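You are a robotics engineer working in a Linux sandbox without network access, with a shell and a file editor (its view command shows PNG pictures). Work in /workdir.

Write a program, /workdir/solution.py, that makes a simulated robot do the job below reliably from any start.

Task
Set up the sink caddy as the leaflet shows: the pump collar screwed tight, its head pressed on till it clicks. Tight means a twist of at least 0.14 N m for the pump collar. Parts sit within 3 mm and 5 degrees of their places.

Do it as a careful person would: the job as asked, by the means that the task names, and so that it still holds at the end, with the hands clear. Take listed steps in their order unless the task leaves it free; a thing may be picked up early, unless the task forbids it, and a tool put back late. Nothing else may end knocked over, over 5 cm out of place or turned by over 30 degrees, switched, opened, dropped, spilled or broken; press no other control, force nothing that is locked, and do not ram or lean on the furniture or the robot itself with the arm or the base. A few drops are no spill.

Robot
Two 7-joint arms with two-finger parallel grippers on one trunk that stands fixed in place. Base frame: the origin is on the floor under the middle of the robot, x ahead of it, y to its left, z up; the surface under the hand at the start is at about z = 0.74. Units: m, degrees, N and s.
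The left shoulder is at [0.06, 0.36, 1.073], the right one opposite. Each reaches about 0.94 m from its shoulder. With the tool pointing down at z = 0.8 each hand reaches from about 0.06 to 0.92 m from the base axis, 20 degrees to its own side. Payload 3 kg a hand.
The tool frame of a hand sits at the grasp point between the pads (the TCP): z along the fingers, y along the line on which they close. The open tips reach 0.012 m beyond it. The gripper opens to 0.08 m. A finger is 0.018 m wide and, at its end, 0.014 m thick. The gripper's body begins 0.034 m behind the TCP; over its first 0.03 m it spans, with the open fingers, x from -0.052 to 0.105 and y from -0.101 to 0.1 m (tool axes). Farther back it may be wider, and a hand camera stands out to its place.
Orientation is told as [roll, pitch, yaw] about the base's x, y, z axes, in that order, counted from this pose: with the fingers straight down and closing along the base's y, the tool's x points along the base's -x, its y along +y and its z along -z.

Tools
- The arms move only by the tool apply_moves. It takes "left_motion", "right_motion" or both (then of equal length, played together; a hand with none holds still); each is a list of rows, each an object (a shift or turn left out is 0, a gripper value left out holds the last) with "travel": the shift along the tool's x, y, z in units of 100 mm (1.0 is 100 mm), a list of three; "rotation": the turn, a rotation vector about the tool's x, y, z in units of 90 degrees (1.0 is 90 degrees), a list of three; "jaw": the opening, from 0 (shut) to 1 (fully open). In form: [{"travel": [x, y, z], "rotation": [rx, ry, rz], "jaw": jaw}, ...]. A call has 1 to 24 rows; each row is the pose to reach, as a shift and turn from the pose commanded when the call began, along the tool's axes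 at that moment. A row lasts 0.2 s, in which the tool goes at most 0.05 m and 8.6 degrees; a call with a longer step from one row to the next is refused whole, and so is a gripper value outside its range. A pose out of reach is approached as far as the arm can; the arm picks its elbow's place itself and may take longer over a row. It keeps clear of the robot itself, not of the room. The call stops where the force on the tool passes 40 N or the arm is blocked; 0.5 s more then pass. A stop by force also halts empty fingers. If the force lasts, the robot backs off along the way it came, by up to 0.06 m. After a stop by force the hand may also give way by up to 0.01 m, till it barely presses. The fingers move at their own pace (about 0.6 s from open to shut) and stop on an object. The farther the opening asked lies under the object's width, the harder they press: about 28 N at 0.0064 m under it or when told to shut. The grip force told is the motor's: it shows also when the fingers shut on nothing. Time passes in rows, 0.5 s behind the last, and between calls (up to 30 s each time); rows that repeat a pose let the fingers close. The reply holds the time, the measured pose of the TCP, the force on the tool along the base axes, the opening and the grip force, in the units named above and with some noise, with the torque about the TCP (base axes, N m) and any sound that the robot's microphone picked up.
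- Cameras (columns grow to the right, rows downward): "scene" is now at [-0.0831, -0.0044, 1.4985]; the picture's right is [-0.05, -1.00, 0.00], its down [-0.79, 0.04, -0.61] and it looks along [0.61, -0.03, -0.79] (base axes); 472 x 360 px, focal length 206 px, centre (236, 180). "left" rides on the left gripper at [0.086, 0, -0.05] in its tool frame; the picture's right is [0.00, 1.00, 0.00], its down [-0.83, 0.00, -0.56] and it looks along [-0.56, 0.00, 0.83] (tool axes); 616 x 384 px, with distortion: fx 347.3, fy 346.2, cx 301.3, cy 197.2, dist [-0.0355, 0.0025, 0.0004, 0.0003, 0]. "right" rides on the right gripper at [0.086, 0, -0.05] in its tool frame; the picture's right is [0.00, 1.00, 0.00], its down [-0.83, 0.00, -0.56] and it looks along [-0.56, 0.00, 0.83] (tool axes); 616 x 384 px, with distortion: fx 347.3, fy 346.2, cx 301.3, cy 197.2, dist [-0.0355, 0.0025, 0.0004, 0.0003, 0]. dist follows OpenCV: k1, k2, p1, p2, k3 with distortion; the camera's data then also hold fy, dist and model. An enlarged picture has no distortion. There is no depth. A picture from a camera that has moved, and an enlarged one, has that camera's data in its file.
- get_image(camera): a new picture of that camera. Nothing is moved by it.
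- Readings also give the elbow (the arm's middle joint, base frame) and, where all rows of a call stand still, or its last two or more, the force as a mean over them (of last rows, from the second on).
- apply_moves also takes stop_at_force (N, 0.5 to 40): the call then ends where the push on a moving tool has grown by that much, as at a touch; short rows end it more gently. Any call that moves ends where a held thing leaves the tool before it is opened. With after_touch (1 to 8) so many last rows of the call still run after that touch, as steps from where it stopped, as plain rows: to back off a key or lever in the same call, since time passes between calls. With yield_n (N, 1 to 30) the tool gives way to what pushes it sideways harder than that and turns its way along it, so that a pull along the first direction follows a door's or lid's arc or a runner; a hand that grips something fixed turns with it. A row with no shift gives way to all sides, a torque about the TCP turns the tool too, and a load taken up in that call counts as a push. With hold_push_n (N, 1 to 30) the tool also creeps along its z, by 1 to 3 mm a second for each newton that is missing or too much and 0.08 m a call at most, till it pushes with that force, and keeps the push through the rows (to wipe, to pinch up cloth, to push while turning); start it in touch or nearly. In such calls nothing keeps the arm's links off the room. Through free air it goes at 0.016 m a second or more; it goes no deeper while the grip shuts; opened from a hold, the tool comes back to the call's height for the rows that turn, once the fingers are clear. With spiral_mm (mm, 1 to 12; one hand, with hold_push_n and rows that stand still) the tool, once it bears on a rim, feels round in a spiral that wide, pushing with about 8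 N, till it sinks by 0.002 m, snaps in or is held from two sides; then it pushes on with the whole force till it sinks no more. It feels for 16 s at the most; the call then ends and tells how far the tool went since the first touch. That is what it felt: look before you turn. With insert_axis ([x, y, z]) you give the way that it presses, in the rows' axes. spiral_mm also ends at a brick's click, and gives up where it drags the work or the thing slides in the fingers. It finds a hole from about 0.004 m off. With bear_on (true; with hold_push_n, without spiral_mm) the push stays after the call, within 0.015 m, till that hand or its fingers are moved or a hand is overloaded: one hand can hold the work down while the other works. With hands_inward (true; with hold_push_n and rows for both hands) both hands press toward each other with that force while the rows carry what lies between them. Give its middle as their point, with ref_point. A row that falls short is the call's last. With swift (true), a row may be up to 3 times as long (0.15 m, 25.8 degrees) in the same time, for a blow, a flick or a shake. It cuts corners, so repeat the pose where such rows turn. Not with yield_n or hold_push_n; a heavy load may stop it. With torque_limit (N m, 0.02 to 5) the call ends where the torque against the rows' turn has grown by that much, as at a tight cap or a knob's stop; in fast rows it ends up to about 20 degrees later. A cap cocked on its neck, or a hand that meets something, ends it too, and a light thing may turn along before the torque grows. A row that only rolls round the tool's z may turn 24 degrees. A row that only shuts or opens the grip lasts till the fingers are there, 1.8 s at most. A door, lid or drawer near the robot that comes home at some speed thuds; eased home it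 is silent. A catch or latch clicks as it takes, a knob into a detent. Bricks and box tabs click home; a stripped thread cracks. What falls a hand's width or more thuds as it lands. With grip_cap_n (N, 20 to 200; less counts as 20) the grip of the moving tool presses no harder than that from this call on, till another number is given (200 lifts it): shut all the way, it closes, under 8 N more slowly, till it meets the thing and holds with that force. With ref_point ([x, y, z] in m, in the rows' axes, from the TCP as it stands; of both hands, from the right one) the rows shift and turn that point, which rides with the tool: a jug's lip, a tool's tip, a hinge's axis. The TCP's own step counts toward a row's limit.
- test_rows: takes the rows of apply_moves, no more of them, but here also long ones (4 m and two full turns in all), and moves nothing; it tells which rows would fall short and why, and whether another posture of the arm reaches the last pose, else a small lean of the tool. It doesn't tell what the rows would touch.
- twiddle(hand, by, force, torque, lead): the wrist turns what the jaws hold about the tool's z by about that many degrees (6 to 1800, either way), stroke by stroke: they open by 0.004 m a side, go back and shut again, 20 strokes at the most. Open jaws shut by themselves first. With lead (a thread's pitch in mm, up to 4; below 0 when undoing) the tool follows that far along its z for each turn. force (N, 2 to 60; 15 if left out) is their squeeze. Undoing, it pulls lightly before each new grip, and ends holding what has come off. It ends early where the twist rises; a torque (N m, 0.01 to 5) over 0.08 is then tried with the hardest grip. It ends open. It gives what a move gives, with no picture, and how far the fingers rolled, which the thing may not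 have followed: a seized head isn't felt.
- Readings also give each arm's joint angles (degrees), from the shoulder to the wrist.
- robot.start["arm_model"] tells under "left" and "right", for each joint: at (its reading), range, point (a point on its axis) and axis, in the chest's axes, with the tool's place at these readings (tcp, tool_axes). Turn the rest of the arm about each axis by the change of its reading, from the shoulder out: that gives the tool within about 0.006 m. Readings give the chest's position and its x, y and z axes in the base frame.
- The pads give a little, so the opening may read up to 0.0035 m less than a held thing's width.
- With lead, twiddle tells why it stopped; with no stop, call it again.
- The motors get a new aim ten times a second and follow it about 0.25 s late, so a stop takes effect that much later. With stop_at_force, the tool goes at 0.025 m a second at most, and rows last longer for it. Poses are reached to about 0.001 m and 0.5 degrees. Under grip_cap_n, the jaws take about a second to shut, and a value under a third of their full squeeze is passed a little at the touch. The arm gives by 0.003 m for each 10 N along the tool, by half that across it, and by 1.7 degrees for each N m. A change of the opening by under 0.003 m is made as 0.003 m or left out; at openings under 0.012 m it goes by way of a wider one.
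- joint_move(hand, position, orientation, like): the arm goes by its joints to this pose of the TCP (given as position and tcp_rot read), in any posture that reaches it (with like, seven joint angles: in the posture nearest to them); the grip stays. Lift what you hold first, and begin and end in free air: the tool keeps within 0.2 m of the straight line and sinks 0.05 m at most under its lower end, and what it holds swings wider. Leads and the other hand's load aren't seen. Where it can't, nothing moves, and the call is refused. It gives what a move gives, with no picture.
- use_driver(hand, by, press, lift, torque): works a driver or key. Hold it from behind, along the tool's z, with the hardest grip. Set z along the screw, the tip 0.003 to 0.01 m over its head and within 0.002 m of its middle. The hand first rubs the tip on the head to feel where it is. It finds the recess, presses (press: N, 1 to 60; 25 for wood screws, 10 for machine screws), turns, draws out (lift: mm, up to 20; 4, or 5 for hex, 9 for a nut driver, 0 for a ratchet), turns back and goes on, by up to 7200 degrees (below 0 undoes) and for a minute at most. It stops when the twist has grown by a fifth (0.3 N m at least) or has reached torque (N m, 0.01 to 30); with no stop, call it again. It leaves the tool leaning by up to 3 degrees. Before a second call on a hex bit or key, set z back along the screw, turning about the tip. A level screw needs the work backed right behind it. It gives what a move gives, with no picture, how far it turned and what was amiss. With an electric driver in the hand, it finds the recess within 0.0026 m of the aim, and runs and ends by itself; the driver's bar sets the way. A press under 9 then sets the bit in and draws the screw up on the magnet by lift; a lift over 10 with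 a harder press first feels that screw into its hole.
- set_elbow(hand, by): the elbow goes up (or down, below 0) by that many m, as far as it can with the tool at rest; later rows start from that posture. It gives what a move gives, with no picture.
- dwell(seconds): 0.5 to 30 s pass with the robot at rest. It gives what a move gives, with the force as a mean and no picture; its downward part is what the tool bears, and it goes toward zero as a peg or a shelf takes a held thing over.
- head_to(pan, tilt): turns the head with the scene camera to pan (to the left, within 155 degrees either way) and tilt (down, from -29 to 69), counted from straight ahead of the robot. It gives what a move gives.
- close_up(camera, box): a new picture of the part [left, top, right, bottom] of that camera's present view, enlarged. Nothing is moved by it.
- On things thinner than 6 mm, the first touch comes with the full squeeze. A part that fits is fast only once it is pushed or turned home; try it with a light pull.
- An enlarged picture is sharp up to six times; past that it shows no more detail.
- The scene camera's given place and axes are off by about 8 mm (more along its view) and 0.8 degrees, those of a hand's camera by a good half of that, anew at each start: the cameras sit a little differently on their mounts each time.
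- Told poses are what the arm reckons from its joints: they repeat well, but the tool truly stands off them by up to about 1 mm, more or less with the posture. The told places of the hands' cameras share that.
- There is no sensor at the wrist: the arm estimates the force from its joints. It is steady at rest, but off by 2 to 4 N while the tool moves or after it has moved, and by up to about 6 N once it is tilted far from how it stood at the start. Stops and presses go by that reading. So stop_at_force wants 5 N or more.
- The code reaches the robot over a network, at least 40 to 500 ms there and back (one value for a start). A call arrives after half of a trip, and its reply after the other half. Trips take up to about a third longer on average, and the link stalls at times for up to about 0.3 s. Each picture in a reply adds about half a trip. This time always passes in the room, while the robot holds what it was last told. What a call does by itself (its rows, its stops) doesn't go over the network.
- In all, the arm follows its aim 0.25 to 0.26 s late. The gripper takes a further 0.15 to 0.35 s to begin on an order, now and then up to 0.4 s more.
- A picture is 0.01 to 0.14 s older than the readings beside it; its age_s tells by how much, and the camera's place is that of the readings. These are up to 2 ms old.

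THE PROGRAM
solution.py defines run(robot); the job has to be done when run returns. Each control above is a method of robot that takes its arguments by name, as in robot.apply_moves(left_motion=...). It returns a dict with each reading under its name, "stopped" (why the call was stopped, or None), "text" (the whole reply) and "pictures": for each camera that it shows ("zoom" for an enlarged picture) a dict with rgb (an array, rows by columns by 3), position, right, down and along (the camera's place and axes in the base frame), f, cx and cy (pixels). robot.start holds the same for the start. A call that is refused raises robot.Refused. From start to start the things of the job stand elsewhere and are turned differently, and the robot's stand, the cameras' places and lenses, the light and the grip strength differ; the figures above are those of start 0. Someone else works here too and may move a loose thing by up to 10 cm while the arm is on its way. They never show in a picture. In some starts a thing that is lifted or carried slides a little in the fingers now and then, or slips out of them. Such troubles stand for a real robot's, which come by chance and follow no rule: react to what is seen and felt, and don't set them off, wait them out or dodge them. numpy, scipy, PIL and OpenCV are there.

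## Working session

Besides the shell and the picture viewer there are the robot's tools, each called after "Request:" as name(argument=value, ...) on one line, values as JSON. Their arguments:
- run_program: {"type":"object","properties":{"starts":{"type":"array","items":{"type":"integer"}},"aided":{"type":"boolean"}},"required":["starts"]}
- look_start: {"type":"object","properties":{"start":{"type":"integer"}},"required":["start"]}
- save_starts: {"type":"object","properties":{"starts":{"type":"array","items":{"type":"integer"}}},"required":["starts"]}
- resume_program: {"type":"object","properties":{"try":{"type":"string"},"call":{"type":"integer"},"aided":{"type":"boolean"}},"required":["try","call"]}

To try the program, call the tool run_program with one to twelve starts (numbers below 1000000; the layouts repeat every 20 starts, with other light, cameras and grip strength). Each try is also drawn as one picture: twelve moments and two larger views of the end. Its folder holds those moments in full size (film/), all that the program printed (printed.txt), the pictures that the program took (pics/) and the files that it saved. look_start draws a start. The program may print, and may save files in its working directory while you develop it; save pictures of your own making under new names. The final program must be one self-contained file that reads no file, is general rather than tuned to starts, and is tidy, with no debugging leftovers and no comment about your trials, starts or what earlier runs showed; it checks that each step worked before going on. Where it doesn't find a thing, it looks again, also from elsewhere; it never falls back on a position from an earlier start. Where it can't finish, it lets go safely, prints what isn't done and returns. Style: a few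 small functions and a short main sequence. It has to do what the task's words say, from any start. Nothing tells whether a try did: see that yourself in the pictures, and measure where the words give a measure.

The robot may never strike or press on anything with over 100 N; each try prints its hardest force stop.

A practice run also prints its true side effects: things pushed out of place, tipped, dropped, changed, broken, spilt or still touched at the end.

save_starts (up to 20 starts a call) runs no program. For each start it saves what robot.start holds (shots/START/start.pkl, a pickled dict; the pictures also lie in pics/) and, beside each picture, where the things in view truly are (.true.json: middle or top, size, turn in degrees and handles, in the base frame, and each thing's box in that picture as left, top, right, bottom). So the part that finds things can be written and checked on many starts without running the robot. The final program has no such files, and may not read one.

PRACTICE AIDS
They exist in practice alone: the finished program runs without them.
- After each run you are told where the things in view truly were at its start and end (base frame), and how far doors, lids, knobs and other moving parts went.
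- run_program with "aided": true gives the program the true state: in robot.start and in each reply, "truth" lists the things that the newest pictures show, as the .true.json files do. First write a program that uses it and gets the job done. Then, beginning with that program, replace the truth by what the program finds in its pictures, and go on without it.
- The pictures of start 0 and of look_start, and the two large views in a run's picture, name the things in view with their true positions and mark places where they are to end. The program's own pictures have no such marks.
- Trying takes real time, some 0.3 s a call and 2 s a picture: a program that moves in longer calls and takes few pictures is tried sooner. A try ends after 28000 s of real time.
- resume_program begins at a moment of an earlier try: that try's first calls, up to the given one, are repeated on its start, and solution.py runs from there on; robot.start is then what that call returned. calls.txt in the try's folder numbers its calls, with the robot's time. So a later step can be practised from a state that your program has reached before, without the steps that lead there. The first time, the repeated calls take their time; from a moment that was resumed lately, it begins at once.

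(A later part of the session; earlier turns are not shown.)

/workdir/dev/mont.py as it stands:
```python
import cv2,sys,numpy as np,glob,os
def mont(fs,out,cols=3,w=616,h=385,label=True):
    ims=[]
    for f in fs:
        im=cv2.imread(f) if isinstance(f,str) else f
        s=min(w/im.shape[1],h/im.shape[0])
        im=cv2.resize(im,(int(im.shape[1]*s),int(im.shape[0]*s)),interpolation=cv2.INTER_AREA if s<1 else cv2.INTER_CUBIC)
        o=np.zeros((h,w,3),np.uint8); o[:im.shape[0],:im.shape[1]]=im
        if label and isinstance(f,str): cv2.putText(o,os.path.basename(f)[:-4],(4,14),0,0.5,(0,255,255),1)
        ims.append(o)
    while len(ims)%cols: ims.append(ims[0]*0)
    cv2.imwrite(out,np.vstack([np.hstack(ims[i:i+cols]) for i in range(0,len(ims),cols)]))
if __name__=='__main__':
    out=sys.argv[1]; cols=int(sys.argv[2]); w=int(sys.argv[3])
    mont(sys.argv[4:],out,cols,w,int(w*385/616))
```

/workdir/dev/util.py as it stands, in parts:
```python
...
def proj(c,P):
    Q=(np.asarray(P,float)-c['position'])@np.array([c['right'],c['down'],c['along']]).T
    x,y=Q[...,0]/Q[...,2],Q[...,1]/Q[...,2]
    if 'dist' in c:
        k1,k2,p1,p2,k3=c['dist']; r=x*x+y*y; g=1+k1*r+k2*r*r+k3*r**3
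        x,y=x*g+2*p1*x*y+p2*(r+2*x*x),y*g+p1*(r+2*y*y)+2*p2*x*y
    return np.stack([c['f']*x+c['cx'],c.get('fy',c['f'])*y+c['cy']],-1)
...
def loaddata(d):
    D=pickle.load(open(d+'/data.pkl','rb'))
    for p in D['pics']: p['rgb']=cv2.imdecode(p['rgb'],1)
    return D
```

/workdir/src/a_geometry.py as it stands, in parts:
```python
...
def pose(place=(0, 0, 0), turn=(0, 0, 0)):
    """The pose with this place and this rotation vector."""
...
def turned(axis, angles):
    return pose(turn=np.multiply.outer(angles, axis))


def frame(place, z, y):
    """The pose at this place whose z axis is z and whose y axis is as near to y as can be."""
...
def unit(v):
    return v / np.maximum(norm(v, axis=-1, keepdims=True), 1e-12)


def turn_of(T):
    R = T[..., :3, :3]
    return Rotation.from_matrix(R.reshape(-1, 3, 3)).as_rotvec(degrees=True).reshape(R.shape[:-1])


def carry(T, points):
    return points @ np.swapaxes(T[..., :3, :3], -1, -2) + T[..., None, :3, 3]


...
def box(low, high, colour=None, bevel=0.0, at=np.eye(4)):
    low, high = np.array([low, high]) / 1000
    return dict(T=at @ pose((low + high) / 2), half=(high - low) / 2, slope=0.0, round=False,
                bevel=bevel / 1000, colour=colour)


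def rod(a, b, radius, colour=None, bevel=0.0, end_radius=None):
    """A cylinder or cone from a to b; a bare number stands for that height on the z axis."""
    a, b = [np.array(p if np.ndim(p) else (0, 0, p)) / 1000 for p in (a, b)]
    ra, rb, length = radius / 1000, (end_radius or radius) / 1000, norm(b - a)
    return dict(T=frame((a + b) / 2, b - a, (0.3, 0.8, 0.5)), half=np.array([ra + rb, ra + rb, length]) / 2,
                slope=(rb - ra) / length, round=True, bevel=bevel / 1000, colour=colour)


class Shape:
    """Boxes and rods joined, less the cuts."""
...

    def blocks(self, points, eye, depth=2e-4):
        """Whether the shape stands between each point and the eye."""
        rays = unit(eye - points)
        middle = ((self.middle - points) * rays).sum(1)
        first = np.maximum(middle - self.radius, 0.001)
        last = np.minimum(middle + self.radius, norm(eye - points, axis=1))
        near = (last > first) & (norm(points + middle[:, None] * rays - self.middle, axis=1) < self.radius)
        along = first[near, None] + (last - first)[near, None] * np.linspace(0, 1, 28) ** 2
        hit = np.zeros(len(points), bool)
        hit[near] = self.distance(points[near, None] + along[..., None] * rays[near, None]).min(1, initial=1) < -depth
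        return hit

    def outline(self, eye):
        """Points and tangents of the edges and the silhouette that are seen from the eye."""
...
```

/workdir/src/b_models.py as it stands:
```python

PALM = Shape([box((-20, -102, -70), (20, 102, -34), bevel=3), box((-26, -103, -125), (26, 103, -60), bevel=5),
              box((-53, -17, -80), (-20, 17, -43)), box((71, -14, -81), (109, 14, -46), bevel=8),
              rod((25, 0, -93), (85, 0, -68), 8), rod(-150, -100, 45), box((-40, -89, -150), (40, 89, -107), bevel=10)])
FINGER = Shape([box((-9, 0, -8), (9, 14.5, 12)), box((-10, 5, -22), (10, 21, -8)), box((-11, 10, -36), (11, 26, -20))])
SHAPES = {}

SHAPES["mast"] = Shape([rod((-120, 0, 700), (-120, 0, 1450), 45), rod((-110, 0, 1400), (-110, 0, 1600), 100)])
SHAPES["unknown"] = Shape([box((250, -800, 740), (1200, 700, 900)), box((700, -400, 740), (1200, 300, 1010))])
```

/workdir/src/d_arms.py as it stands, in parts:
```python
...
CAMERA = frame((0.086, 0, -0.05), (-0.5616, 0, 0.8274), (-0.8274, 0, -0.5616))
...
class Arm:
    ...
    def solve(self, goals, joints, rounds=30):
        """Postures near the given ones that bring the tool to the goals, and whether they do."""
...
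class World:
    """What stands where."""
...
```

```bash
cd /workdir/src; cat > c_vision.py <<'EOF'

# ------------------------------------------------------------------ pictures

class Picture:
    """A picture with its camera, and the solids (shape, pose) of the robot that may hide something in it."""

    def __init__(self, data, arm=None, screens=()):
        self.told, self.arm, self.screens = frame(data["position"], data["along"], data["down"]), arm, list(screens)
        self.focal = np.array([data["f"], data.get("fy", data["f"])])
        self.centre = np.array([data["cx"], data["cy"]]) - 0.5
        self.bend = data.get("dist", np.zeros(5))
        self.size = np.array(data["rgb"].shape[1::-1])
        self.log = np.log(data["rgb"].astype(np.float32) + 15)
        self.drift, self.memo = np.eye(4), {}

    @property
    def camera(self):
        return self.drift @ self.told @ (self.arm.mount if self.arm else np.eye(4))

    def pixels(self, points):
        seen = carry(inv(self.camera).astype(np.float32), points.reshape(-1, 3).astype(np.float32))
        flat = seen[:, :2] / np.maximum(seen[:, 2:], 1e-3)
        square = np.minimum(flat[:, :1] ** 2 + flat[:, 1:] ** 2, 4)
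        flat = flat * (1 + self.bend[0] * square + self.bend[1] * square ** 2)
        return (flat * self.focal + self.centre).astype(np.float32).reshape(points.shape[:-1] + (2,))

    def shows(self, points, border=3):
        pixels = self.pixels(points)
        return ((pixels > border) & (pixels < self.size - 1 - border)).all(-1)

    def pixel_size(self, point):
        return max(carry(inv(self.camera), point)[0, 2], 0.03) / self.focal[0]

    def blurred(self, sigma):
        sigma = 0.7 * 1.5 ** max(0, round(np.log(sigma / 0.7) / np.log(1.5)))
        if sigma not in self.memo:
            self.memo[sigma] = cv2.GaussianBlur(self.log, (0, 0), sigma)
        return self.memo[sigma]

    def hidden(self, points, others=()):
        eye, out = self.camera[:3, 3], ~self.shows(points)
        for shape, T in self.screens + list(others):
            if shape.in_line(carry(inv(T), points), carry(inv(T), eye)[0]):
                out |= shape.blocks(carry(inv(T), points), carry(inv(T), eye)[0], -0.0008)
        return out


def sample(layer, pixels):
    rows = pixels.reshape(-1, pixels.shape[-2], 2)
    return np.concatenate([cv2.remap(layer, rows[k:k + 30000], None, cv2.INTER_LINEAR, borderMode=cv2.BORDER_REPLICATE)
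                           for k in range(0, len(rows), 30000)]).reshape(pixels.shape[:-1] + (-1,))


# ------------------------------------------------------------------ fitting a model's outline to the edges in pictures

def match_edges(picture, shape, T, reach, others):
    """For the outline's points: their places, the directions across, the offsets to the best edge and its strength."""
    eye = picture.camera[:3, 3]
    points, tangents = shape.outline(carry(inv(T), eye)[0])
    points, tangents = carry(T, points), tangents @ T[:3, :3].T
    seen = ~picture.hidden(points, others)
    if seen.sum() < 8:
        return np.zeros((0, 3)), np.zeros((0, 3)), np.zeros(0), np.zeros(0)
    points, tangents = points[seen], tangents[seen]
    pixel = picture.pixel_size(points.mean(0))
    step, across = max(reach / 8, 0.6 * pixel, 0.00012), unit(np.cross(tangents, points - eye))
    offsets = np.arange(-int(reach / step) - 3, int(reach / step) + 4) * step
    strips = points[:, None, None] + offsets[:, None] * across[:, None, None] \
        + np.array([-2.5, 0, 2.5])[:, None, None] * step * tangents[:, None, None]
    strips = sample(picture.blurred(0.7 * step / pixel), picture.pixels(strips))
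    slopes = strips[:, :, 2:] - strips[:, :, :-2]
    slopes = np.concatenate([slopes, 2 * (slopes - slopes.mean(-1, keepdims=True))], -1)
    sharp = np.maximum(norm(slopes.mean(1), axis=-1) - 0.7 * norm(slopes.std(1), axis=-1), 0)
    left, middle, right, offsets = sharp[:, :-2], sharp[:, 1:-1], sharp[:, 2:], offsets[2:-2]
    strength = middle ** 2 / (middle ** 2 + 0.09 ** 2) * ((middle >= left) & (middle >= right))
    best = np.arange(len(points)), (strength * np.exp(-0.7 * (offsets / offsets[-1]) ** 2)).argmax(1)
    fraction = 0.5 * (right - left)[best] / np.maximum((2 * middle - left - right)[best], 1e-6)
    return points, across, offsets[best[1]] + np.clip(fraction, -0.5, 0.5) * step, strength[best]


LOOSE = (0.02, 0.02, 0.02, 20, 20, 20)
LEVEL = (0.02, 0.02, 0.0005, 0.1, 0.1, 20)


def fit(shape, T, pictures, others=(), reach=0.005, give=LOOSE, axes=np.eye(4), calibrate=()):
    """Move the model from T till its outline lies on the edges; returns the pose and how much of the outline does.

    give is how far it may shift along and turn about the given axes; the cameras of the arms in calibrate may move too.
    """
    spread = np.r_[give, np.tile((0.01, 0.01, 0.01, 1, 1, 1), len(calibrate))] * np.tile(np.repeat((1, np.pi / 180), 3), 1 + len(calibrate))
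    total, finest = np.zeros(len(spread)), 0.0007
    for reach in np.r_[reach, np.geomspace(reach, finest, 2 + int(2 * np.log2(reach / finest)))]:
        pivot = pose(carry(T, shape.middle)[0]) @ axes @ pose(-inv(axes)[:3, :3] @ axes[:3, 3])
        rows, offsets, strengths = [], [], []
        for picture in pictures:
            points, across, offset, strength = match_edges(picture, shape, T, reach, others)
            rows.append(np.hstack([levers(pivot, points, across)] + [
                levers(picture.camera, points, -across * (arm is picture.arm)) for arm in calibrate]))
            offsets.append(offset), strengths.append(strength)
        rows, offsets, strengths = np.vstack(rows), np.concatenate(offsets), np.concatenate(strengths)
        if len(offsets) < 20:
            return T, 0.0
        step = np.zeros(len(spread))
        for scale in reach * np.array([0.7, 0.5, 0.35, 0.3]):
            weighted = rows.T * strengths / (1 + ((offsets - rows @ step) / scale) ** 2) ** 2 / (25 * scale ** 2)
            step = np.linalg.solve(weighted @ rows + np.diag(spread ** -2), weighted @ offsets - total / spread ** 2)
        total += step
        moves = pose(step.reshape(-1, 6)[:, :3], np.degrees(step.reshape(-1, 6)[:, 3:]))
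        T = pivot @ moves[0] @ inv(pivot) @ T
        for arm, move in zip(calibrate, moves[1:]):
            arm.mount = arm.mount @ move
    return T, float(np.mean(strengths * np.exp(-((offsets - rows @ step) / 0.0008) ** 2)))


def levers(axes, points, directions):
    """How far points move along the directions for each shift along and turn about the axes."""
    directions = directions @ axes[:3, :3]
    return np.c_[directions, np.cross(carry(inv(axes), points), directions)]

EOF
python3 - <<'EOF'
p='/workdir/src/a_geometry.py'; s=open(p).read()
s=s.replace('''    def blocks(self, points, eye, depth=2e-4):''','''    def in_line(self, points, eye):
        """Whether the shape comes near any line from a point to the eye."""
        rays = unit(eye - points)
        return (norm(np.cross(self.middle - points, rays), axis=1) < self.radius).any()

    def blocks(self, points, eye, depth=2e-4):''')
open(p,'w').write(s)
EOF
cd ../dev; cat > lib.py <<'EOF'
import sys,glob,os,pickle,time
for _f in sorted(glob.glob('/workdir/src/[a-y]_*.py')): exec(compile(open(_f).read(),_f,'exec'))
from util import loaddata, save, truth
from mont import mont
np.set_printoptions(precision=4,suppress=True,linewidth=160)
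class DArm:
    def __init__(s): s.mount=np.eye(4)
def dataset(d):
    D=loaddata(d if d.startswith('/') else '/workdir/runs/'+d); arms={'left':DArm(),'right':DArm()}; out=[]
    for p in D['pics']:
        sc=[]
        if 'tool' in p: sc=[(FINGER,p['tool']@pose(Y*0.04)),(FINGER,p['tool']@turned(Z,180)@pose(Y*0.04))]
        P=Picture(p,arms.get(p['cam']),sc); P.tag=p['tag']; P.cam=p['cam']; P.rgb=p['rgb']; P.tool=p.get('tool'); out.append(P)
    return out,D['truth'],arms
def tpose(t,z=None):
    c=list(t['centre']); c[2]=t['foot_top_z'][0] if z is None else z
    return pose(c,(0,0,t['yaw']))
def draw(P,items,scale=1,others=()):
    im=cv2.resize(P.rgb,None,fx=scale,fy=scale,interpolation=cv2.INTER_CUBIC)
    for shape,T in items:
        pts,_=shape.outline(carry(inv(T),P.camera[:3,3])[0]); pts=carry(T,pts)
        pts=pts[~P.hidden(pts,others)]
        for u in (P.pixels(pts)+0.5)*scale-0.5: cv2.circle(im,tuple(int(round(x*8)) for x in u),6,(0,255,0),-1,cv2.LINE_AA,3)
    return im[:,:,::-1]
def plane(P,T,x0,x1,y0,y1,res,grid=10):
    """picture resampled on the xy plane of T, mm units, y up"""
    xs,ys=np.meshgrid(np.arange(x0,x1,res),np.arange(y1,y0,-res))
    im=sample(P.rgb,P.pixels(carry(T,np.stack([xs,ys,0*xs],-1).reshape(-1,3)/1000).reshape(xs.shape+(3,)))).copy()
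    o=im.copy()
    for x in np.arange(np.ceil(x0/grid)*grid,x1,grid):
        u=int(round((x-x0)/res)); cv2.line(o,(u,0),(u,9999),(0,255,255),1); cv2.putText(im,'%g'%x,(u+1,10),0,0.35,(0,255,0),1); cv2.putText(o,'%g'%x,(u+1,10),0,0.35,(0,255,0),1)
    for y in np.arange(np.ceil(y0/grid)*grid,y1,grid):
        v=int(round((y1-y)/res)); cv2.line(o,(0,v),(9999,v),(0,255,255),1); cv2.putText(im,'%g'%y,(1,v-1),0,0.35,(0,255,0),1); cv2.putText(o,'%g'%y,(1,v-1),0,0.35,(0,255,0),1)
    return cv2.addWeighted(im,0.7,o,0.3,0)[:,:,::-1]
EOF
python3 -c "
from lib import *
for i in range(0,20,3):
    s=pickle.load(open(f'../shots/{i}/start.pkl','rb'))
    class R: start=s
    w=World(R)
    for a in w.arms:
        p=s['pictures'][a.side]; E=inv(a.pose@CAMERA)@Picture(p).told; print(i,a.side,E[:3,3]*1e3,turn_of(E),p['f'],p['fy'],p['cx'],p['cy'],p['dist'][:4],p['rgb'].shape)
Ps,tr,arms=dataset('008_start10')
cv2.imwrite('m.png',plane(Ps[31],tpose(tr['sink caddy'],0.774),-140,140,-80,80,0.2))
"
```

```text
0 left [ 0.1     0.1479 -1.1082] [ 0.     -0.0057 -0.0115] 347.3 346.2 301.3 197.2 [-0.0355  0.0025  0.0004  0.0003] (384, 616, 3)
0 right [-0.2885  0.4756 -0.5227] [-0.0047  0.0369 -0.0011] 347.3 346.2 301.3 197.2 [-0.0355  0.0025  0.0004  0.0003] (384, 616, 3)
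3 left [ 0.5     0.6709 -0.6323] [-0.0255 -0.0458  0.1432] 347.3 346.2 301.3 197.2 [-0.0355  0.0025  0.0004  0.0003] (384, 616, 3)
3 right [-0.2487 -0.018  -1.2208] [-0.0779 -0.039   0.14  ] 347.3 346.2 301.3 197.2 [-0.0355  0.0025  0.0004  0.0003] (384, 616, 3)
6 left [-0.4    -0.1565 -1.1939] [-0.008   0.0229 -0.0688] 347.3 346.2 301.3 197.2 [-0.0355  0.0025  0.0004  0.0003] (384, 616, 3)
6 right [ 0.1     0.7537 -0.5762] [-0.0413 -0.0058 -0.0917] 347.3 346.2 301.3 197.2 [-0.0355  0.0025  0.0004  0.0003] (384, 616, 3)
9 left [ 0.1    -0.1299 -1.055 ] [-0.0906  0.0116  0.1203] 347.3 346.2 301.3 197.2 [-0.0355  0.0025  0.0004  0.0003] (384, 616, 3)
9 right [-0.1     0.2276 -0.6915] [-0.062   0.0172  0.0687] 347.3 346.2 301.3 197.2 [-0.0355  0.0025  0.0004  0.0003] (384, 616, 3)
12 left [ 0.3891  0.7639 -0.7502] [-0.0427  0.0032  0.0183] 347.3 346.2 301.3 197.2 [-0.0355  0.0025  0.0004  0.0003] (384, 616, 3)
12 right [-0.2492  0.2863 -1.1351] [ 0.008  -0.0791  0.0484] 347.3 346.2 301.3 197.2 [-0.0355  0.0025  0.0004  0.0003] (384, 616, 3)
15 left [-0.7499  0.6166 -0.911 ] [-0.0908  0.0812 -0.0549] 347.3 346.2 301.3 197.2 [-0.0355  0.0025  0.0004  0.0003] (384, 616, 3)
15 right [ 0.6     0.2404 -1.2256] [-0.0587  0.0573  0.0229] 347.3 346.2 301.3 197.2 [-0.0355  0.0025  0.0004  0.0003] (384, 616, 3)
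18 left [-0.3501  0.5314 -0.6062] [ 0.0127 -0.0791  0.0885] 347.3 346.2 301.3 197.2 [-0.0355  0.0025  0.0004  0.0003] (384, 616, 3)
18 right [ 0.2598  0.2037 -1.1918] [-0.0128 -0.0272  0.0709] 347.3 346.2 301.3 197.2 [-0.0355  0.0025  0.0004  0.0003] (384, 616, 3)
```

View /workdir/dev/m.png

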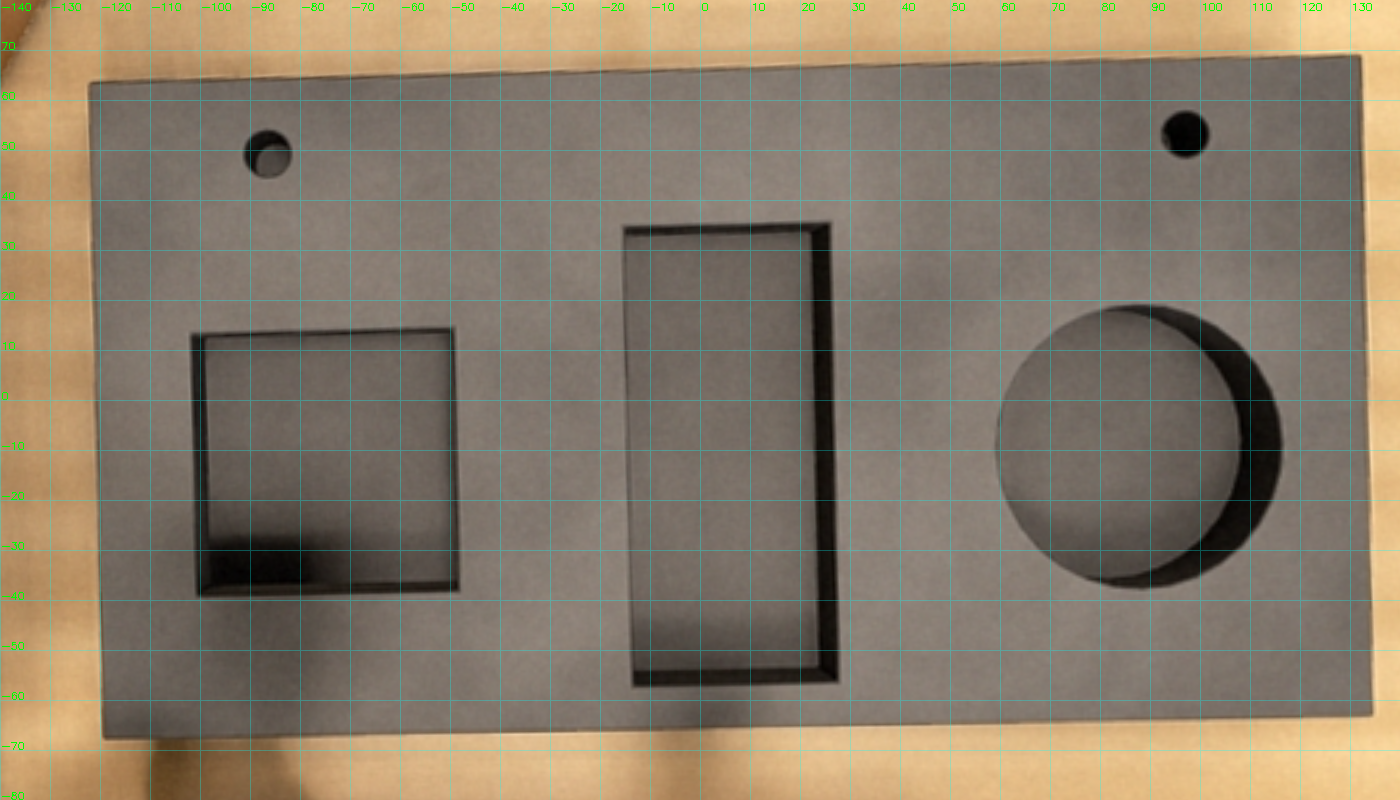

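```bash
cd /workdir/dev; cat > tune.py <<'EOF'
from lib import *
def quality(shape,items,sig=0.0004,reach=0.0012):
    tot=0;n=0
    for T,Ps,others in items:
        for P in Ps:
            _,_,o,s=match_edges(P,shape,T,reach,others); tot+=(s*np.exp(-(o/sig)**2)).sum(); n+=len(o)
    return tot/max(n,1)
def tune(make,p,items,keys=None,steps=(1,0.5,0.25,0.1),give=LOOSE,sig=0.0004):
    p=dict(p)
    for st in steps:
        sh=make(**p)
        for it in items: it[0]=fit(sh,it[0],it[1],it[2],reach=max(0.0012,st*0.002),give=give)[0]
        sg=max(sig,st*0.0008); rc=max(0.0012,st*0.002)
        best=quality(sh,items,sg,rc)
        for k in keys or p:
            for d in (st,-st):
                moved=False
                while True:
                    q=dict(p); q[k]=round(p[k]+d,3); v=quality(make(**q),items,sg,rc)
                    if v>best+1e-5: best,p,moved=v,q,True
                    else: break
                if moved: break
        print(st,round(best,3),p,flush=True)
    return p
EOF
cat > t2.py <<'EOF'
from tune import *
def make(bx,by,bw,bz,gw,gl,gy,gz,cx,cy,cr,cz,hx,hy,hr):
    return Shape([box((-125,-65,0),(125,65,34))],[box((bx-bw,by-bw,bz),(bx+bw,by+bw,34)),box((-gw,gy-gl,gz),(gw,gy+gl,34)),rod((cx,cy,cz),(cx,cy,34),cr),rod((-hx,hy,10),(-hx,hy,34),hr),rod((hx,hy,10),(hx,hy,34),hr)])
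p=dict(bx=-80,by=-12,bw=26,bz=12,gw=20.3,gl=45.3,gy=-12,gz=12,cx=82,cy=-12,cr=28.2,cz=12,hx=91,hy=50,hr=4.8)
sets=[dataset(f'008_start{i}') for i in (10,0,13)]
Ps=sets[0][0]
print(np.array([np.r_[(inv(P.tool@CAMERA)@P.told)[:3,3]*1e3,turn_of(inv(P.tool@CAMERA)@P.told)] for P in Ps if P.cam=='left' and P.tag=='wide']).round(2))
for rnd in range(2):
    items=[]
    for Ps,tr,arms in sets:
        S=[P for P in Ps if P.tag=='sink caddy']; sh=make(**p); t=time.time()
        T,s=fit(sh,tpose(tr['sink caddy']),S,reach=0.012 if rnd==0 else 0.003,calibrate=list(arms.values()))
        print(s,T[:3,3],turn_of(T),tr['sink caddy']['centre'],tr['sink caddy']['yaw'],[(a.mount[:3,3]*1e3,turn_of(a.mount)) for a in arms.values()],time.time()-t)
        for P in S:
            T1,s1=fit(sh,T,[P],reach=0.002); items.append([T1,[P],()])
            if rnd: print('   ',P.cam,round(s1,2),(inv(T)@T1)[:3,3]*1e3,turn_of(inv(T)@T1))
    if rnd==0: p=tune(make,p,items,steps=(1,0.3,0.1))
EOF
time python3 t2.py
```

```text
[[-0.47 -0.26 -0.97 -0.03 -0.01 -0.07]
 [-0.36 -0.15 -1.07 -0.01 -0.04 -0.1 ]
 [-0.35  0.8  -0.98  0.05  0.07 -0.09]
 [-0.48  1.05 -1.1  -0.12  0.13 -0.22]
 [-0.89 -0.42 -1.41 -0.07 -0.05  0.12]
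 [ 1.02  0.86 -1.2  -0.09  0.05 -0.15]
 [-0.69  0.22 -1.13  0.09  0.05  0.07]]
0.6392907805944675 [ 0.5639 -0.1086  0.7427] [  0.3329  -0.0701 -91.2767] [0.564, -0.109, 0.757] -92.0 [(array([-6.1064,  1.0049,  1.6441]), array([-0.0458,  0.0743,  0.3977])), (array([-1.4815, -1.5182,  1.248 ]), array([-0.303 , -0.0427,  0.2741]))] 1.6607742309570312
0.6409732096909667 [ 0.5686 -0.198   0.7388] [ -0.0049   0.1396 -83.585 ] [0.568, -0.198, 0.757] -83.0 [(array([-0.192 ,  2.8577,  1.715 ]), array([0.707 , 0.348 , 0.3033])), (array([ 3.3059, -3.488 ,  7.1522]), array([-0.0463, -0.1612,  0.3205]))] 1.5692543983459473
0.6218841865722224 [ 0.6332 -0.1735  0.7405] [  0.2825   0.0826 -89.2818] [0.633, -0.174, 0.757] -89.0 [(array([-2.6923,  0.5141,  5.2573]), array([0.0128, 0.0224, 0.0124])), (array([ 1.4214, -1.167 ,  7.3662]), array([-0.4738, -0.0633, -0.0376]))] 1.5354819297790527
1 0.807 {'bx': -80, 'by': -11, 'bw': 26, 'bz': 14, 'gw': 20.3, 'gl': 46.3, 'gy': -12, 'gz': 15, 'cx': 80, 'cy': -11, 'cr': 28.2, 'cz': 14, 'hx': 90, 'hy': 50, 'hr': 4.8}
0.3 0.763 {'bx': -80, 'by': -11, 'bw': 26, 'bz': 14.6, 'gw': 20.3, 'gl': 46.0, 'gy': -12, 'gz': 15, 'cx': 80, 'cy': -11, 'cr': 27.9, 'cz': 14.9, 'hx': 89.7, 'hy': 50, 'hr': 4.5}
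0.1 0.782 {'bx': -79.9, 'by': -11.1, 'bw': 25.9, 'bz': 14.8, 'gw': 20.3, 'gl': 46.1, 'gy': -12, 'gz': 14.9, 'cx': 80, 'cy': -11.1, 'cr': 27.9, 'cz': 14.9, 'hx': 90.0, 'hy': 50, 'hr': 4.3}
0.7783679113009393 [ 0.5634 -0.1087  0.7423] [  0.0322   0.1448 -91.3464] [0.564, -0.109, 0.757] -92.0 [(array([-4.7898,  0.0407,  2.4492]), array([-0.1601, -0.1248,  0.5089])), (array([-2.4395, -1.6203,  2.3185]), array([-0.3661,  0.1058,  0.3414]))] 0.9057648181915283
    left 0.88 [ 0.1646 -0.0254 -0.2704] [-0.0923  0.1061 -0.0354]
    left 0.88 [-0.6356 -0.2257  0.8329] [0.3692 0.1599 0.128 ]
    left 0.85 [-0.1224 -0.5192  0.3954] [-0.3411  0.0984 -0.073 ]
    left 0.88 [ 0.2771 -0.152   0.6579] [ 0.3661 -0.4795 -0.0447]
    right 0.87 [-0.4902  1.273  -0.5201] [ 0.7287  0.242  -0.0961]
    right 0.88 [-0.0015  0.3184 -0.7662] [0.1043 0.583  0.1204]
    right 0.89 [-0.0027 -0.197  -0.2632] [-0.5678 -0.3134  0.0055]
0.7881802517962844 [ 0.5684 -0.198   0.7391] [  0.0082   0.1633 -83.652 ] [0.568, -0.198, 0.757] -83.0 [(array([-0.2213,  3.3884,  1.516 ]), array([0.7605, 0.3493, 0.3524])), (array([ 3.7085, -3.6456,  6.826 ]), array([-0.087 , -0.2065,  0.4013]))] 0.9817166328430176
    left 0.84 [-0.1074 -0.1215  0.1659] [-0.2905  0.161   0.0745]
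    left 0.88 [-0.431  -0.4115  0.6281] [0.5139 0.1366 0.2703]
    left 0.86 [-0.3516 -0.3926  0.3529] [-0.2532  0.2139 -0.0119]
    left 0.87 [ 0.1648 -0.9353  0.6761] [ 0.2862 -0.6228  0.0672]
    right 0.86 [ 0.0308  0.0731 -0.1008] [ 0.0049 -0.051   0.0094]
    right 0.89 [-0.1376  0.0346 -0.0073] [ 0.0768  0.0749 -0.0349]
    right 0.89 [0.0798 0.0772 0.1831] [-0.0856  0.0653 -0.0328]
0.7632264031003674 [ 0.6329 -0.1736  0.7414] [ -0.1151   0.2367 -89.3599] [0.633, -0.174, 0.757] -89.0 [(array([-2.8722,  2.9644,  2.3539]), array([0.2646, 0.1104, 0.0626])), (array([2.0214, 0.0967, 6.6916]), array([-0.3128, -0.1346,  0.0344]))] 1.0028700828552246
    left 0.88 [ 0.1745 -0.0675 -0.421 ] [-0.5153 -0.2691 -0.0324]
    left 0.9 [-1.1604 -0.7138  2.068 ] [0.168  0.4978 0.1479]
    left 0.88 [-1.2855 -1.021   1.3975] [-0.5081 -0.1559 -0.1544]
    left 0.89 [-0.2201 -1.8128  1.8693] [ 0.6315  0.0314 -0.066 ]
    right 0.85 [-0.0642  0.2663  0.0266] [0.2586 0.0244 0.0146]
    right 0.87 [ 0.1298  0.1928 -0.2248] [ 0.3534  0.1643 -0.0159]
    right 0.89 [ 0.0021  0.0584 -0.0626] [ 0.0998 -0.0169  0.0161]
real	0m59.562s
user	1m44.840s
sys	0m11.256s
```

```bash
cd /workdir/dev; cat > t3.py <<'EOF'
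from tune import *
from scipy.optimize import least_squares
print([pickle.load(open(f'../shots/{i}/start.pkl','rb'))['pictures']['scene']['f'] for i in range(20)])
sh=Shape([box((-125,-65,0),(125,65,34))],[box((-106,-37,15),(-54,15,34)),box((-20.3,-58,15),(20.3,34,34)),rod((80,-11,15),(80,-11,34),28),rod((-90,50,10),(-90,50,34),4.4),rod((90,50,10),(90,50,34),4.4)])
for i in (10,0,13):
    Ps,tr,arms=dataset(f'008_start{i}')
    S=[P for P in Ps if P.tag=='sink caddy']
    T,s=fit(sh,tpose(tr['sink caddy']),S,reach=0.012,calibrate=list(arms.values()))
    for cam in ('left','right'):
      obs=[]
      for P in Ps:
        if P.cam!=cam or P.tag not in('sink caddy','wide'): continue
        T1,s1=fit(sh,T,[P],reach=0.004)
        if s1<0.6: continue
        p,a,o,st=match_edges(P,sh,T1,0.0008,()); k=(st>0.8)&(abs(o)<0.0005)
        uv=P.pixels(p+a*o[:,None]); n=unit(P.pixels(p+a*(o[:,None]+1e-3))-uv)
        obs.append((P,carry(inv(T1),p)[k],uv[k],n[k],P.pixel_size(T1[:3,3])))
      for mode in ('told','tool'):
       for usef in (0,1):
        def res(x,split=False):
            out=[]
            for P,p,uv,n,px in obs:
                base=P.told if mode=='told' else P.tool@CAMERA
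                q=carry(inv(base@pose(x[:3]/1e3,x[3:6]))@T@pose(x[6:9]/1e3,x[9:12]),p); fl=q[:,:2]/q[:,2:]; r=(fl**2).sum(1,keepdims=True)
                u=fl*(1+P.bend[0]*r+P.bend[1]*r*r)*P.focal*(1+x[12]*usef/100)+P.centre
                out.append(((u-uv)*n).sum(1)*px*1e3)
            return out if split else np.concatenate(out)
        x=least_squares(res,np.zeros(13)).x; Tn=T@pose(x[6:9]/1e3,x[9:12])
        print(i,cam,mode,usef,'rms %.3f'%res(x).std(),x[:6].round(2),round(x[12],2),Tn[:3,3],turn_of(Tn).round(2),np.round([np.sqrt((r**2).mean()) for r in res(x,1)],2))
EOF
python3 t3.py
```

```text
[205.5, 227.5, 186.0, 202.1, 177.3, 200.8, 216.0, 178.4, 188.1, 179.7, 232.8, 193.7, 198.0, 239.7, 211.1, 239.3, 207.2, 232.9, 222.8, 213.5]
10 left told 0 rms 0.303 [-2.7  -1.96  4.44 -0.42 -0.44  0.56] 0.0 [ 0.5634 -0.1092  0.7405] [  0.02   0.02 -91.48] [0.37 0.36 0.2  0.31 0.27 0.21 0.28 0.19 0.26 0.19 0.64]
10 left told 1 rms 0.302 [-2.94 -1.94  5.16 -0.42 -0.41  0.56] -0.22 [ 0.5634 -0.1092  0.7406] [  0.03   0.01 -91.48] [0.38 0.35 0.19 0.32 0.28 0.22 0.28 0.19 0.26 0.2  0.63]
10 left tool 0 rms 0.509 [-3.55  0.94  3.06 -0.1  -0.26  0.55] 0.0 [ 0.5638 -0.108   0.7405] [ -0.03   0.38 -91.5 ] [0.39 0.38 0.26 0.83 0.52 0.41 0.58 0.53 0.41 0.35 0.8 ]
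10 left tool 1 rms 0.500 [-4.46  0.99  5.78 -0.09 -0.13  0.54] -0.84 [ 0.5638 -0.108   0.7407] [ -0.02   0.35 -91.48] [0.41 0.35 0.25 0.81 0.52 0.42 0.56 0.51 0.44 0.39 0.74]
10 right told 0 rms 0.266 [-2.74  0.51  4.99  0.16 -0.    0.27] 0.0 [ 0.5648 -0.1081  0.7385] [  0.29  -0.11 -91.26] [0.29 0.25 0.22 0.3  0.2  0.23 0.26 0.37]
10 right told 1 rms 0.260 [-2.17  0.43  6.93  0.15 -0.09  0.28] -0.56 [ 0.5648 -0.1081  0.7385] [  0.33  -0.13 -91.28] [0.25 0.24 0.21 0.32 0.21 0.24 0.28 0.34]
10 right tool 0 rms 0.433 [-2.96 -1.35  2.23 -0.32  0.1  -0.35] 0.0 [ 0.5642 -0.1092  0.7405] [  0.59  -0.43 -90.71] [0.57 0.36 0.33 0.41 0.39 0.36 0.44 0.56]
10 right tool 1 rms 0.432 [-2.74 -1.37  2.99 -0.32  0.07 -0.34] -0.22 [ 0.5642 -0.1091  0.7405] [  0.61  -0.43 -90.72] [0.56 0.37 0.34 0.41 0.4  0.36 0.45 0.55]
0 left told 0 rms 0.679 [ 1.82 -1.4   3.19  0.15  0.03  0.18] 0.0 [ 0.5682 -0.1983  0.7377] [ -0.    -0.25 -83.47] [1.59 1.13 0.92 1.11 0.38 0.25 0.72 0.31 0.26 0.19 0.92]
0 left told 1 rms 0.677 [ 1.32 -1.37  5.02  0.15  0.1   0.18] -0.55 [ 0.5682 -0.1983  0.7378] [  0.01  -0.25 -83.46] [1.6  1.13 0.91 1.14 0.39 0.28 0.72 0.33 0.26 0.21 0.84]
0 left tool 0 rms 0.513 [ 1.8   2.88 -1.37  0.57  0.04  0.06] 0.0 [ 0.568  -0.1974  0.741 ] [  0.17   0.2  -83.39] [1.96 0.33 0.5  1.04 0.32 0.33 0.51 0.43 0.28 0.24 0.68]
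0 left tool 1 rms 0.513 [ 1.95  2.88 -1.9   0.57  0.02  0.06] 0.16 [ 0.568  -0.1974  0.7409] [  0.17   0.2  -83.39] [1.96 0.33 0.49 1.04 0.32 0.33 0.51 0.43 0.28 0.23 0.69]
0 right told 0 rms 0.318 [ 2.   -4.69  6.06 -0.27  0.09  0.02] 0.0 [ 0.5684 -0.198   0.7395] [  0.28  -0.04 -83.27] [0.41 0.22 0.19 0.32 0.25 0.41 0.37 0.34]
0 right told 1 rms 0.316 [ 2.18 -4.75  6.97 -0.28  0.06  0.01] -0.26 [ 0.5684 -0.198   0.7395] [  0.31  -0.05 -83.27] [0.39 0.23 0.19 0.32 0.25 0.4  0.37 0.33]
0 right tool 0 rms 0.366 [ 2.75 -1.6   4.01  0.12 -0.02  0.48] 0.0 [ 0.568  -0.1983  0.7404] [ -0.     0.2  -83.65] [0.37 0.23 0.24 0.28 0.24 0.58 0.53 0.31]
0 right tool 1 rms 0.356 [ 3.22 -1.76  6.38  0.1  -0.1   0.46] -0.68 [ 0.5681 -0.1982  0.7404] [  0.08   0.17 -83.64] [0.33 0.22 0.22 0.3  0.22 0.57 0.54 0.27]
13 left told 0 rms 0.321 [-2.67 -1.35  5.56 -0.21  0.02  0.15] 0.0 [ 0.632  -0.1738  0.7397] [ -0.06   0.22 -89.42] [0.69 0.33 0.26 0.49 0.25 0.19 0.23 0.22 0.29 0.35 0.47]
13 left told 1 rms 0.317 [-3.2  -1.26  7.06 -0.2   0.1   0.15] -0.47 [ 0.632  -0.1738  0.7398] [ -0.04   0.2  -89.42] [0.69 0.33 0.25 0.47 0.26 0.21 0.22 0.22 0.3  0.35 0.42]
13 left tool 0 rms 0.447 [-3.08 -0.75  4.5  -0.25  0.02  0.33] 0.0 [ 0.6327 -0.1747  0.7396] [ -0.01   0.14 -89.54] [0.92 0.36 0.28 0.49 0.35 0.46 0.43 0.4  0.28 0.57 0.65]
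13 left tool 1 rms 0.445 [-3.54 -0.67  5.81 -0.24  0.09  0.33] -0.41 [ 0.6327 -0.1747  0.7397] [  0.01   0.12 -89.53] [0.9  0.37 0.27 0.52 0.36 0.47 0.41 0.38 0.28 0.58 0.62]
13 right told 0 rms 0.317 [ 1.89  0.59  7.59 -0.17 -0.17  0.23] 0.0 [ 0.6334 -0.1734  0.7398] [  0.06   0.05 -89.53] [0.58 0.27 0.22 0.28 0.2  0.26 0.2  0.45]
13 right told 1 rms 0.308 [ 2.36  0.64  9.51 -0.16 -0.25  0.22] -0.57 [ 0.6334 -0.1734  0.7398] [  0.12   0.02 -89.53] [0.54 0.27 0.2  0.3  0.21 0.26 0.21 0.43]
13 right tool 0 rms 0.397 [ 1.74  0.73  5.33 -0.31 -0.14 -0.09] 0.0 [ 0.6327 -0.174   0.7414] [  0.11  -0.08 -89.14] [0.63 0.27 0.35 0.34 0.31 0.27 0.39 0.56]
13 right tool 1 rms 0.373 [ 2.62  0.83  8.88 -0.29 -0.28 -0.11] -1.05 [ 0.6328 -0.1739  0.7414] [  0.21  -0.14 -89.13] [0.48 0.29 0.34 0.39 0.35 0.28 0.42 0.42]
```

```bash
cd /workdir/dev; cat >> ../src/b_models.py <<'EOF'
SHAPES["caddy"] = Shape([box((-125, -65, 0), (125, 65, 34), "slate")],
                        [box((-106, -37, 15), (-54, 15, 34)), box((-20.3, -58, 15), (20.3, 34, 34)),
                         rod((80, -11, 15), (80, -11, 34), 28)] + [rod((x, 50, 10), (x, 50, 34), 4.4) for x in (-90, 90)])
EOF
cat >> lib.py <<'EOF'
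LONG=dict(caddy='sink caddy',rail='cloth rail',grid='drip grid',scourer='pink scourer',cup='brush cup',brush='palm brush',bottle='amber bottle',collar='pump collar',head='pump head',board='caddy parts board',leaflet='caddy leaflet')
def calibrated(d):
    Ps,tr,arms=dataset(d); S=[P for P in Ps if P.tag=='sink caddy']
    T,s=fit(SHAPES['caddy'],tpose(tr['sink caddy']),S,reach=0.012,give=LEVEL,calibrate=list(arms.values()))
    return Ps,tr,T
def pics(Ps,n): return [P for P in Ps if P.tag==LONG[n]]
def facing(P,c,axis):
    """plane through c that holds axis (as x) and faces the camera"""
    v=P.camera[:3,3]-c; axis=unit(np.array(axis,float)); n=unit(v-axis*(v@axis)); return frame(c,n,np.cross(n,axis))
EOF
cat > t4.py <<'EOF'
from lib import *
Ps,tr,C=calibrated('008_start13')
ims=[]
t=tr['pump collar']; P=pics(Ps,'collar')[0]; a=np.radians(t['yaw']+90); c=np.array(t['centre'])
for P in pics(Ps,'collar')[:1]: ims.append(plane(P,facing(P,c,[np.cos(a),np.sin(a),0]),-65,65,-30,30,0.1,5))
t=tr['amber bottle']; a=np.radians(t['yaw']+90); c=np.array(t['centre'])
print([ (P.camera[:3,3]-c).round(2) for P in pics(Ps,'bottle')])
for P in pics(Ps,'bottle')[:1]: ims.append(plane(P,pose(c+Z*0.025,(0,0,t['yaw']+90)),-65,65,-35,35,0.1,5))
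cv2.imwrite('m.png',np.vstack(ims))
mont([P.rgb[:,:,::-1] for n in ('bottle','collar','head') for P in pics(Ps,n)]+[P.rgb[:,:,::-1] for P in pics(dataset('008_start0')[0],'head')],'m2.png',4,480,300)
EOF
python3 t4.py
```

```text
[array([0.15, 0.1 , 0.43]), array([ 0.15, -0.18,  0.43]), array([-0.08, -0.02,  0.33])]
```

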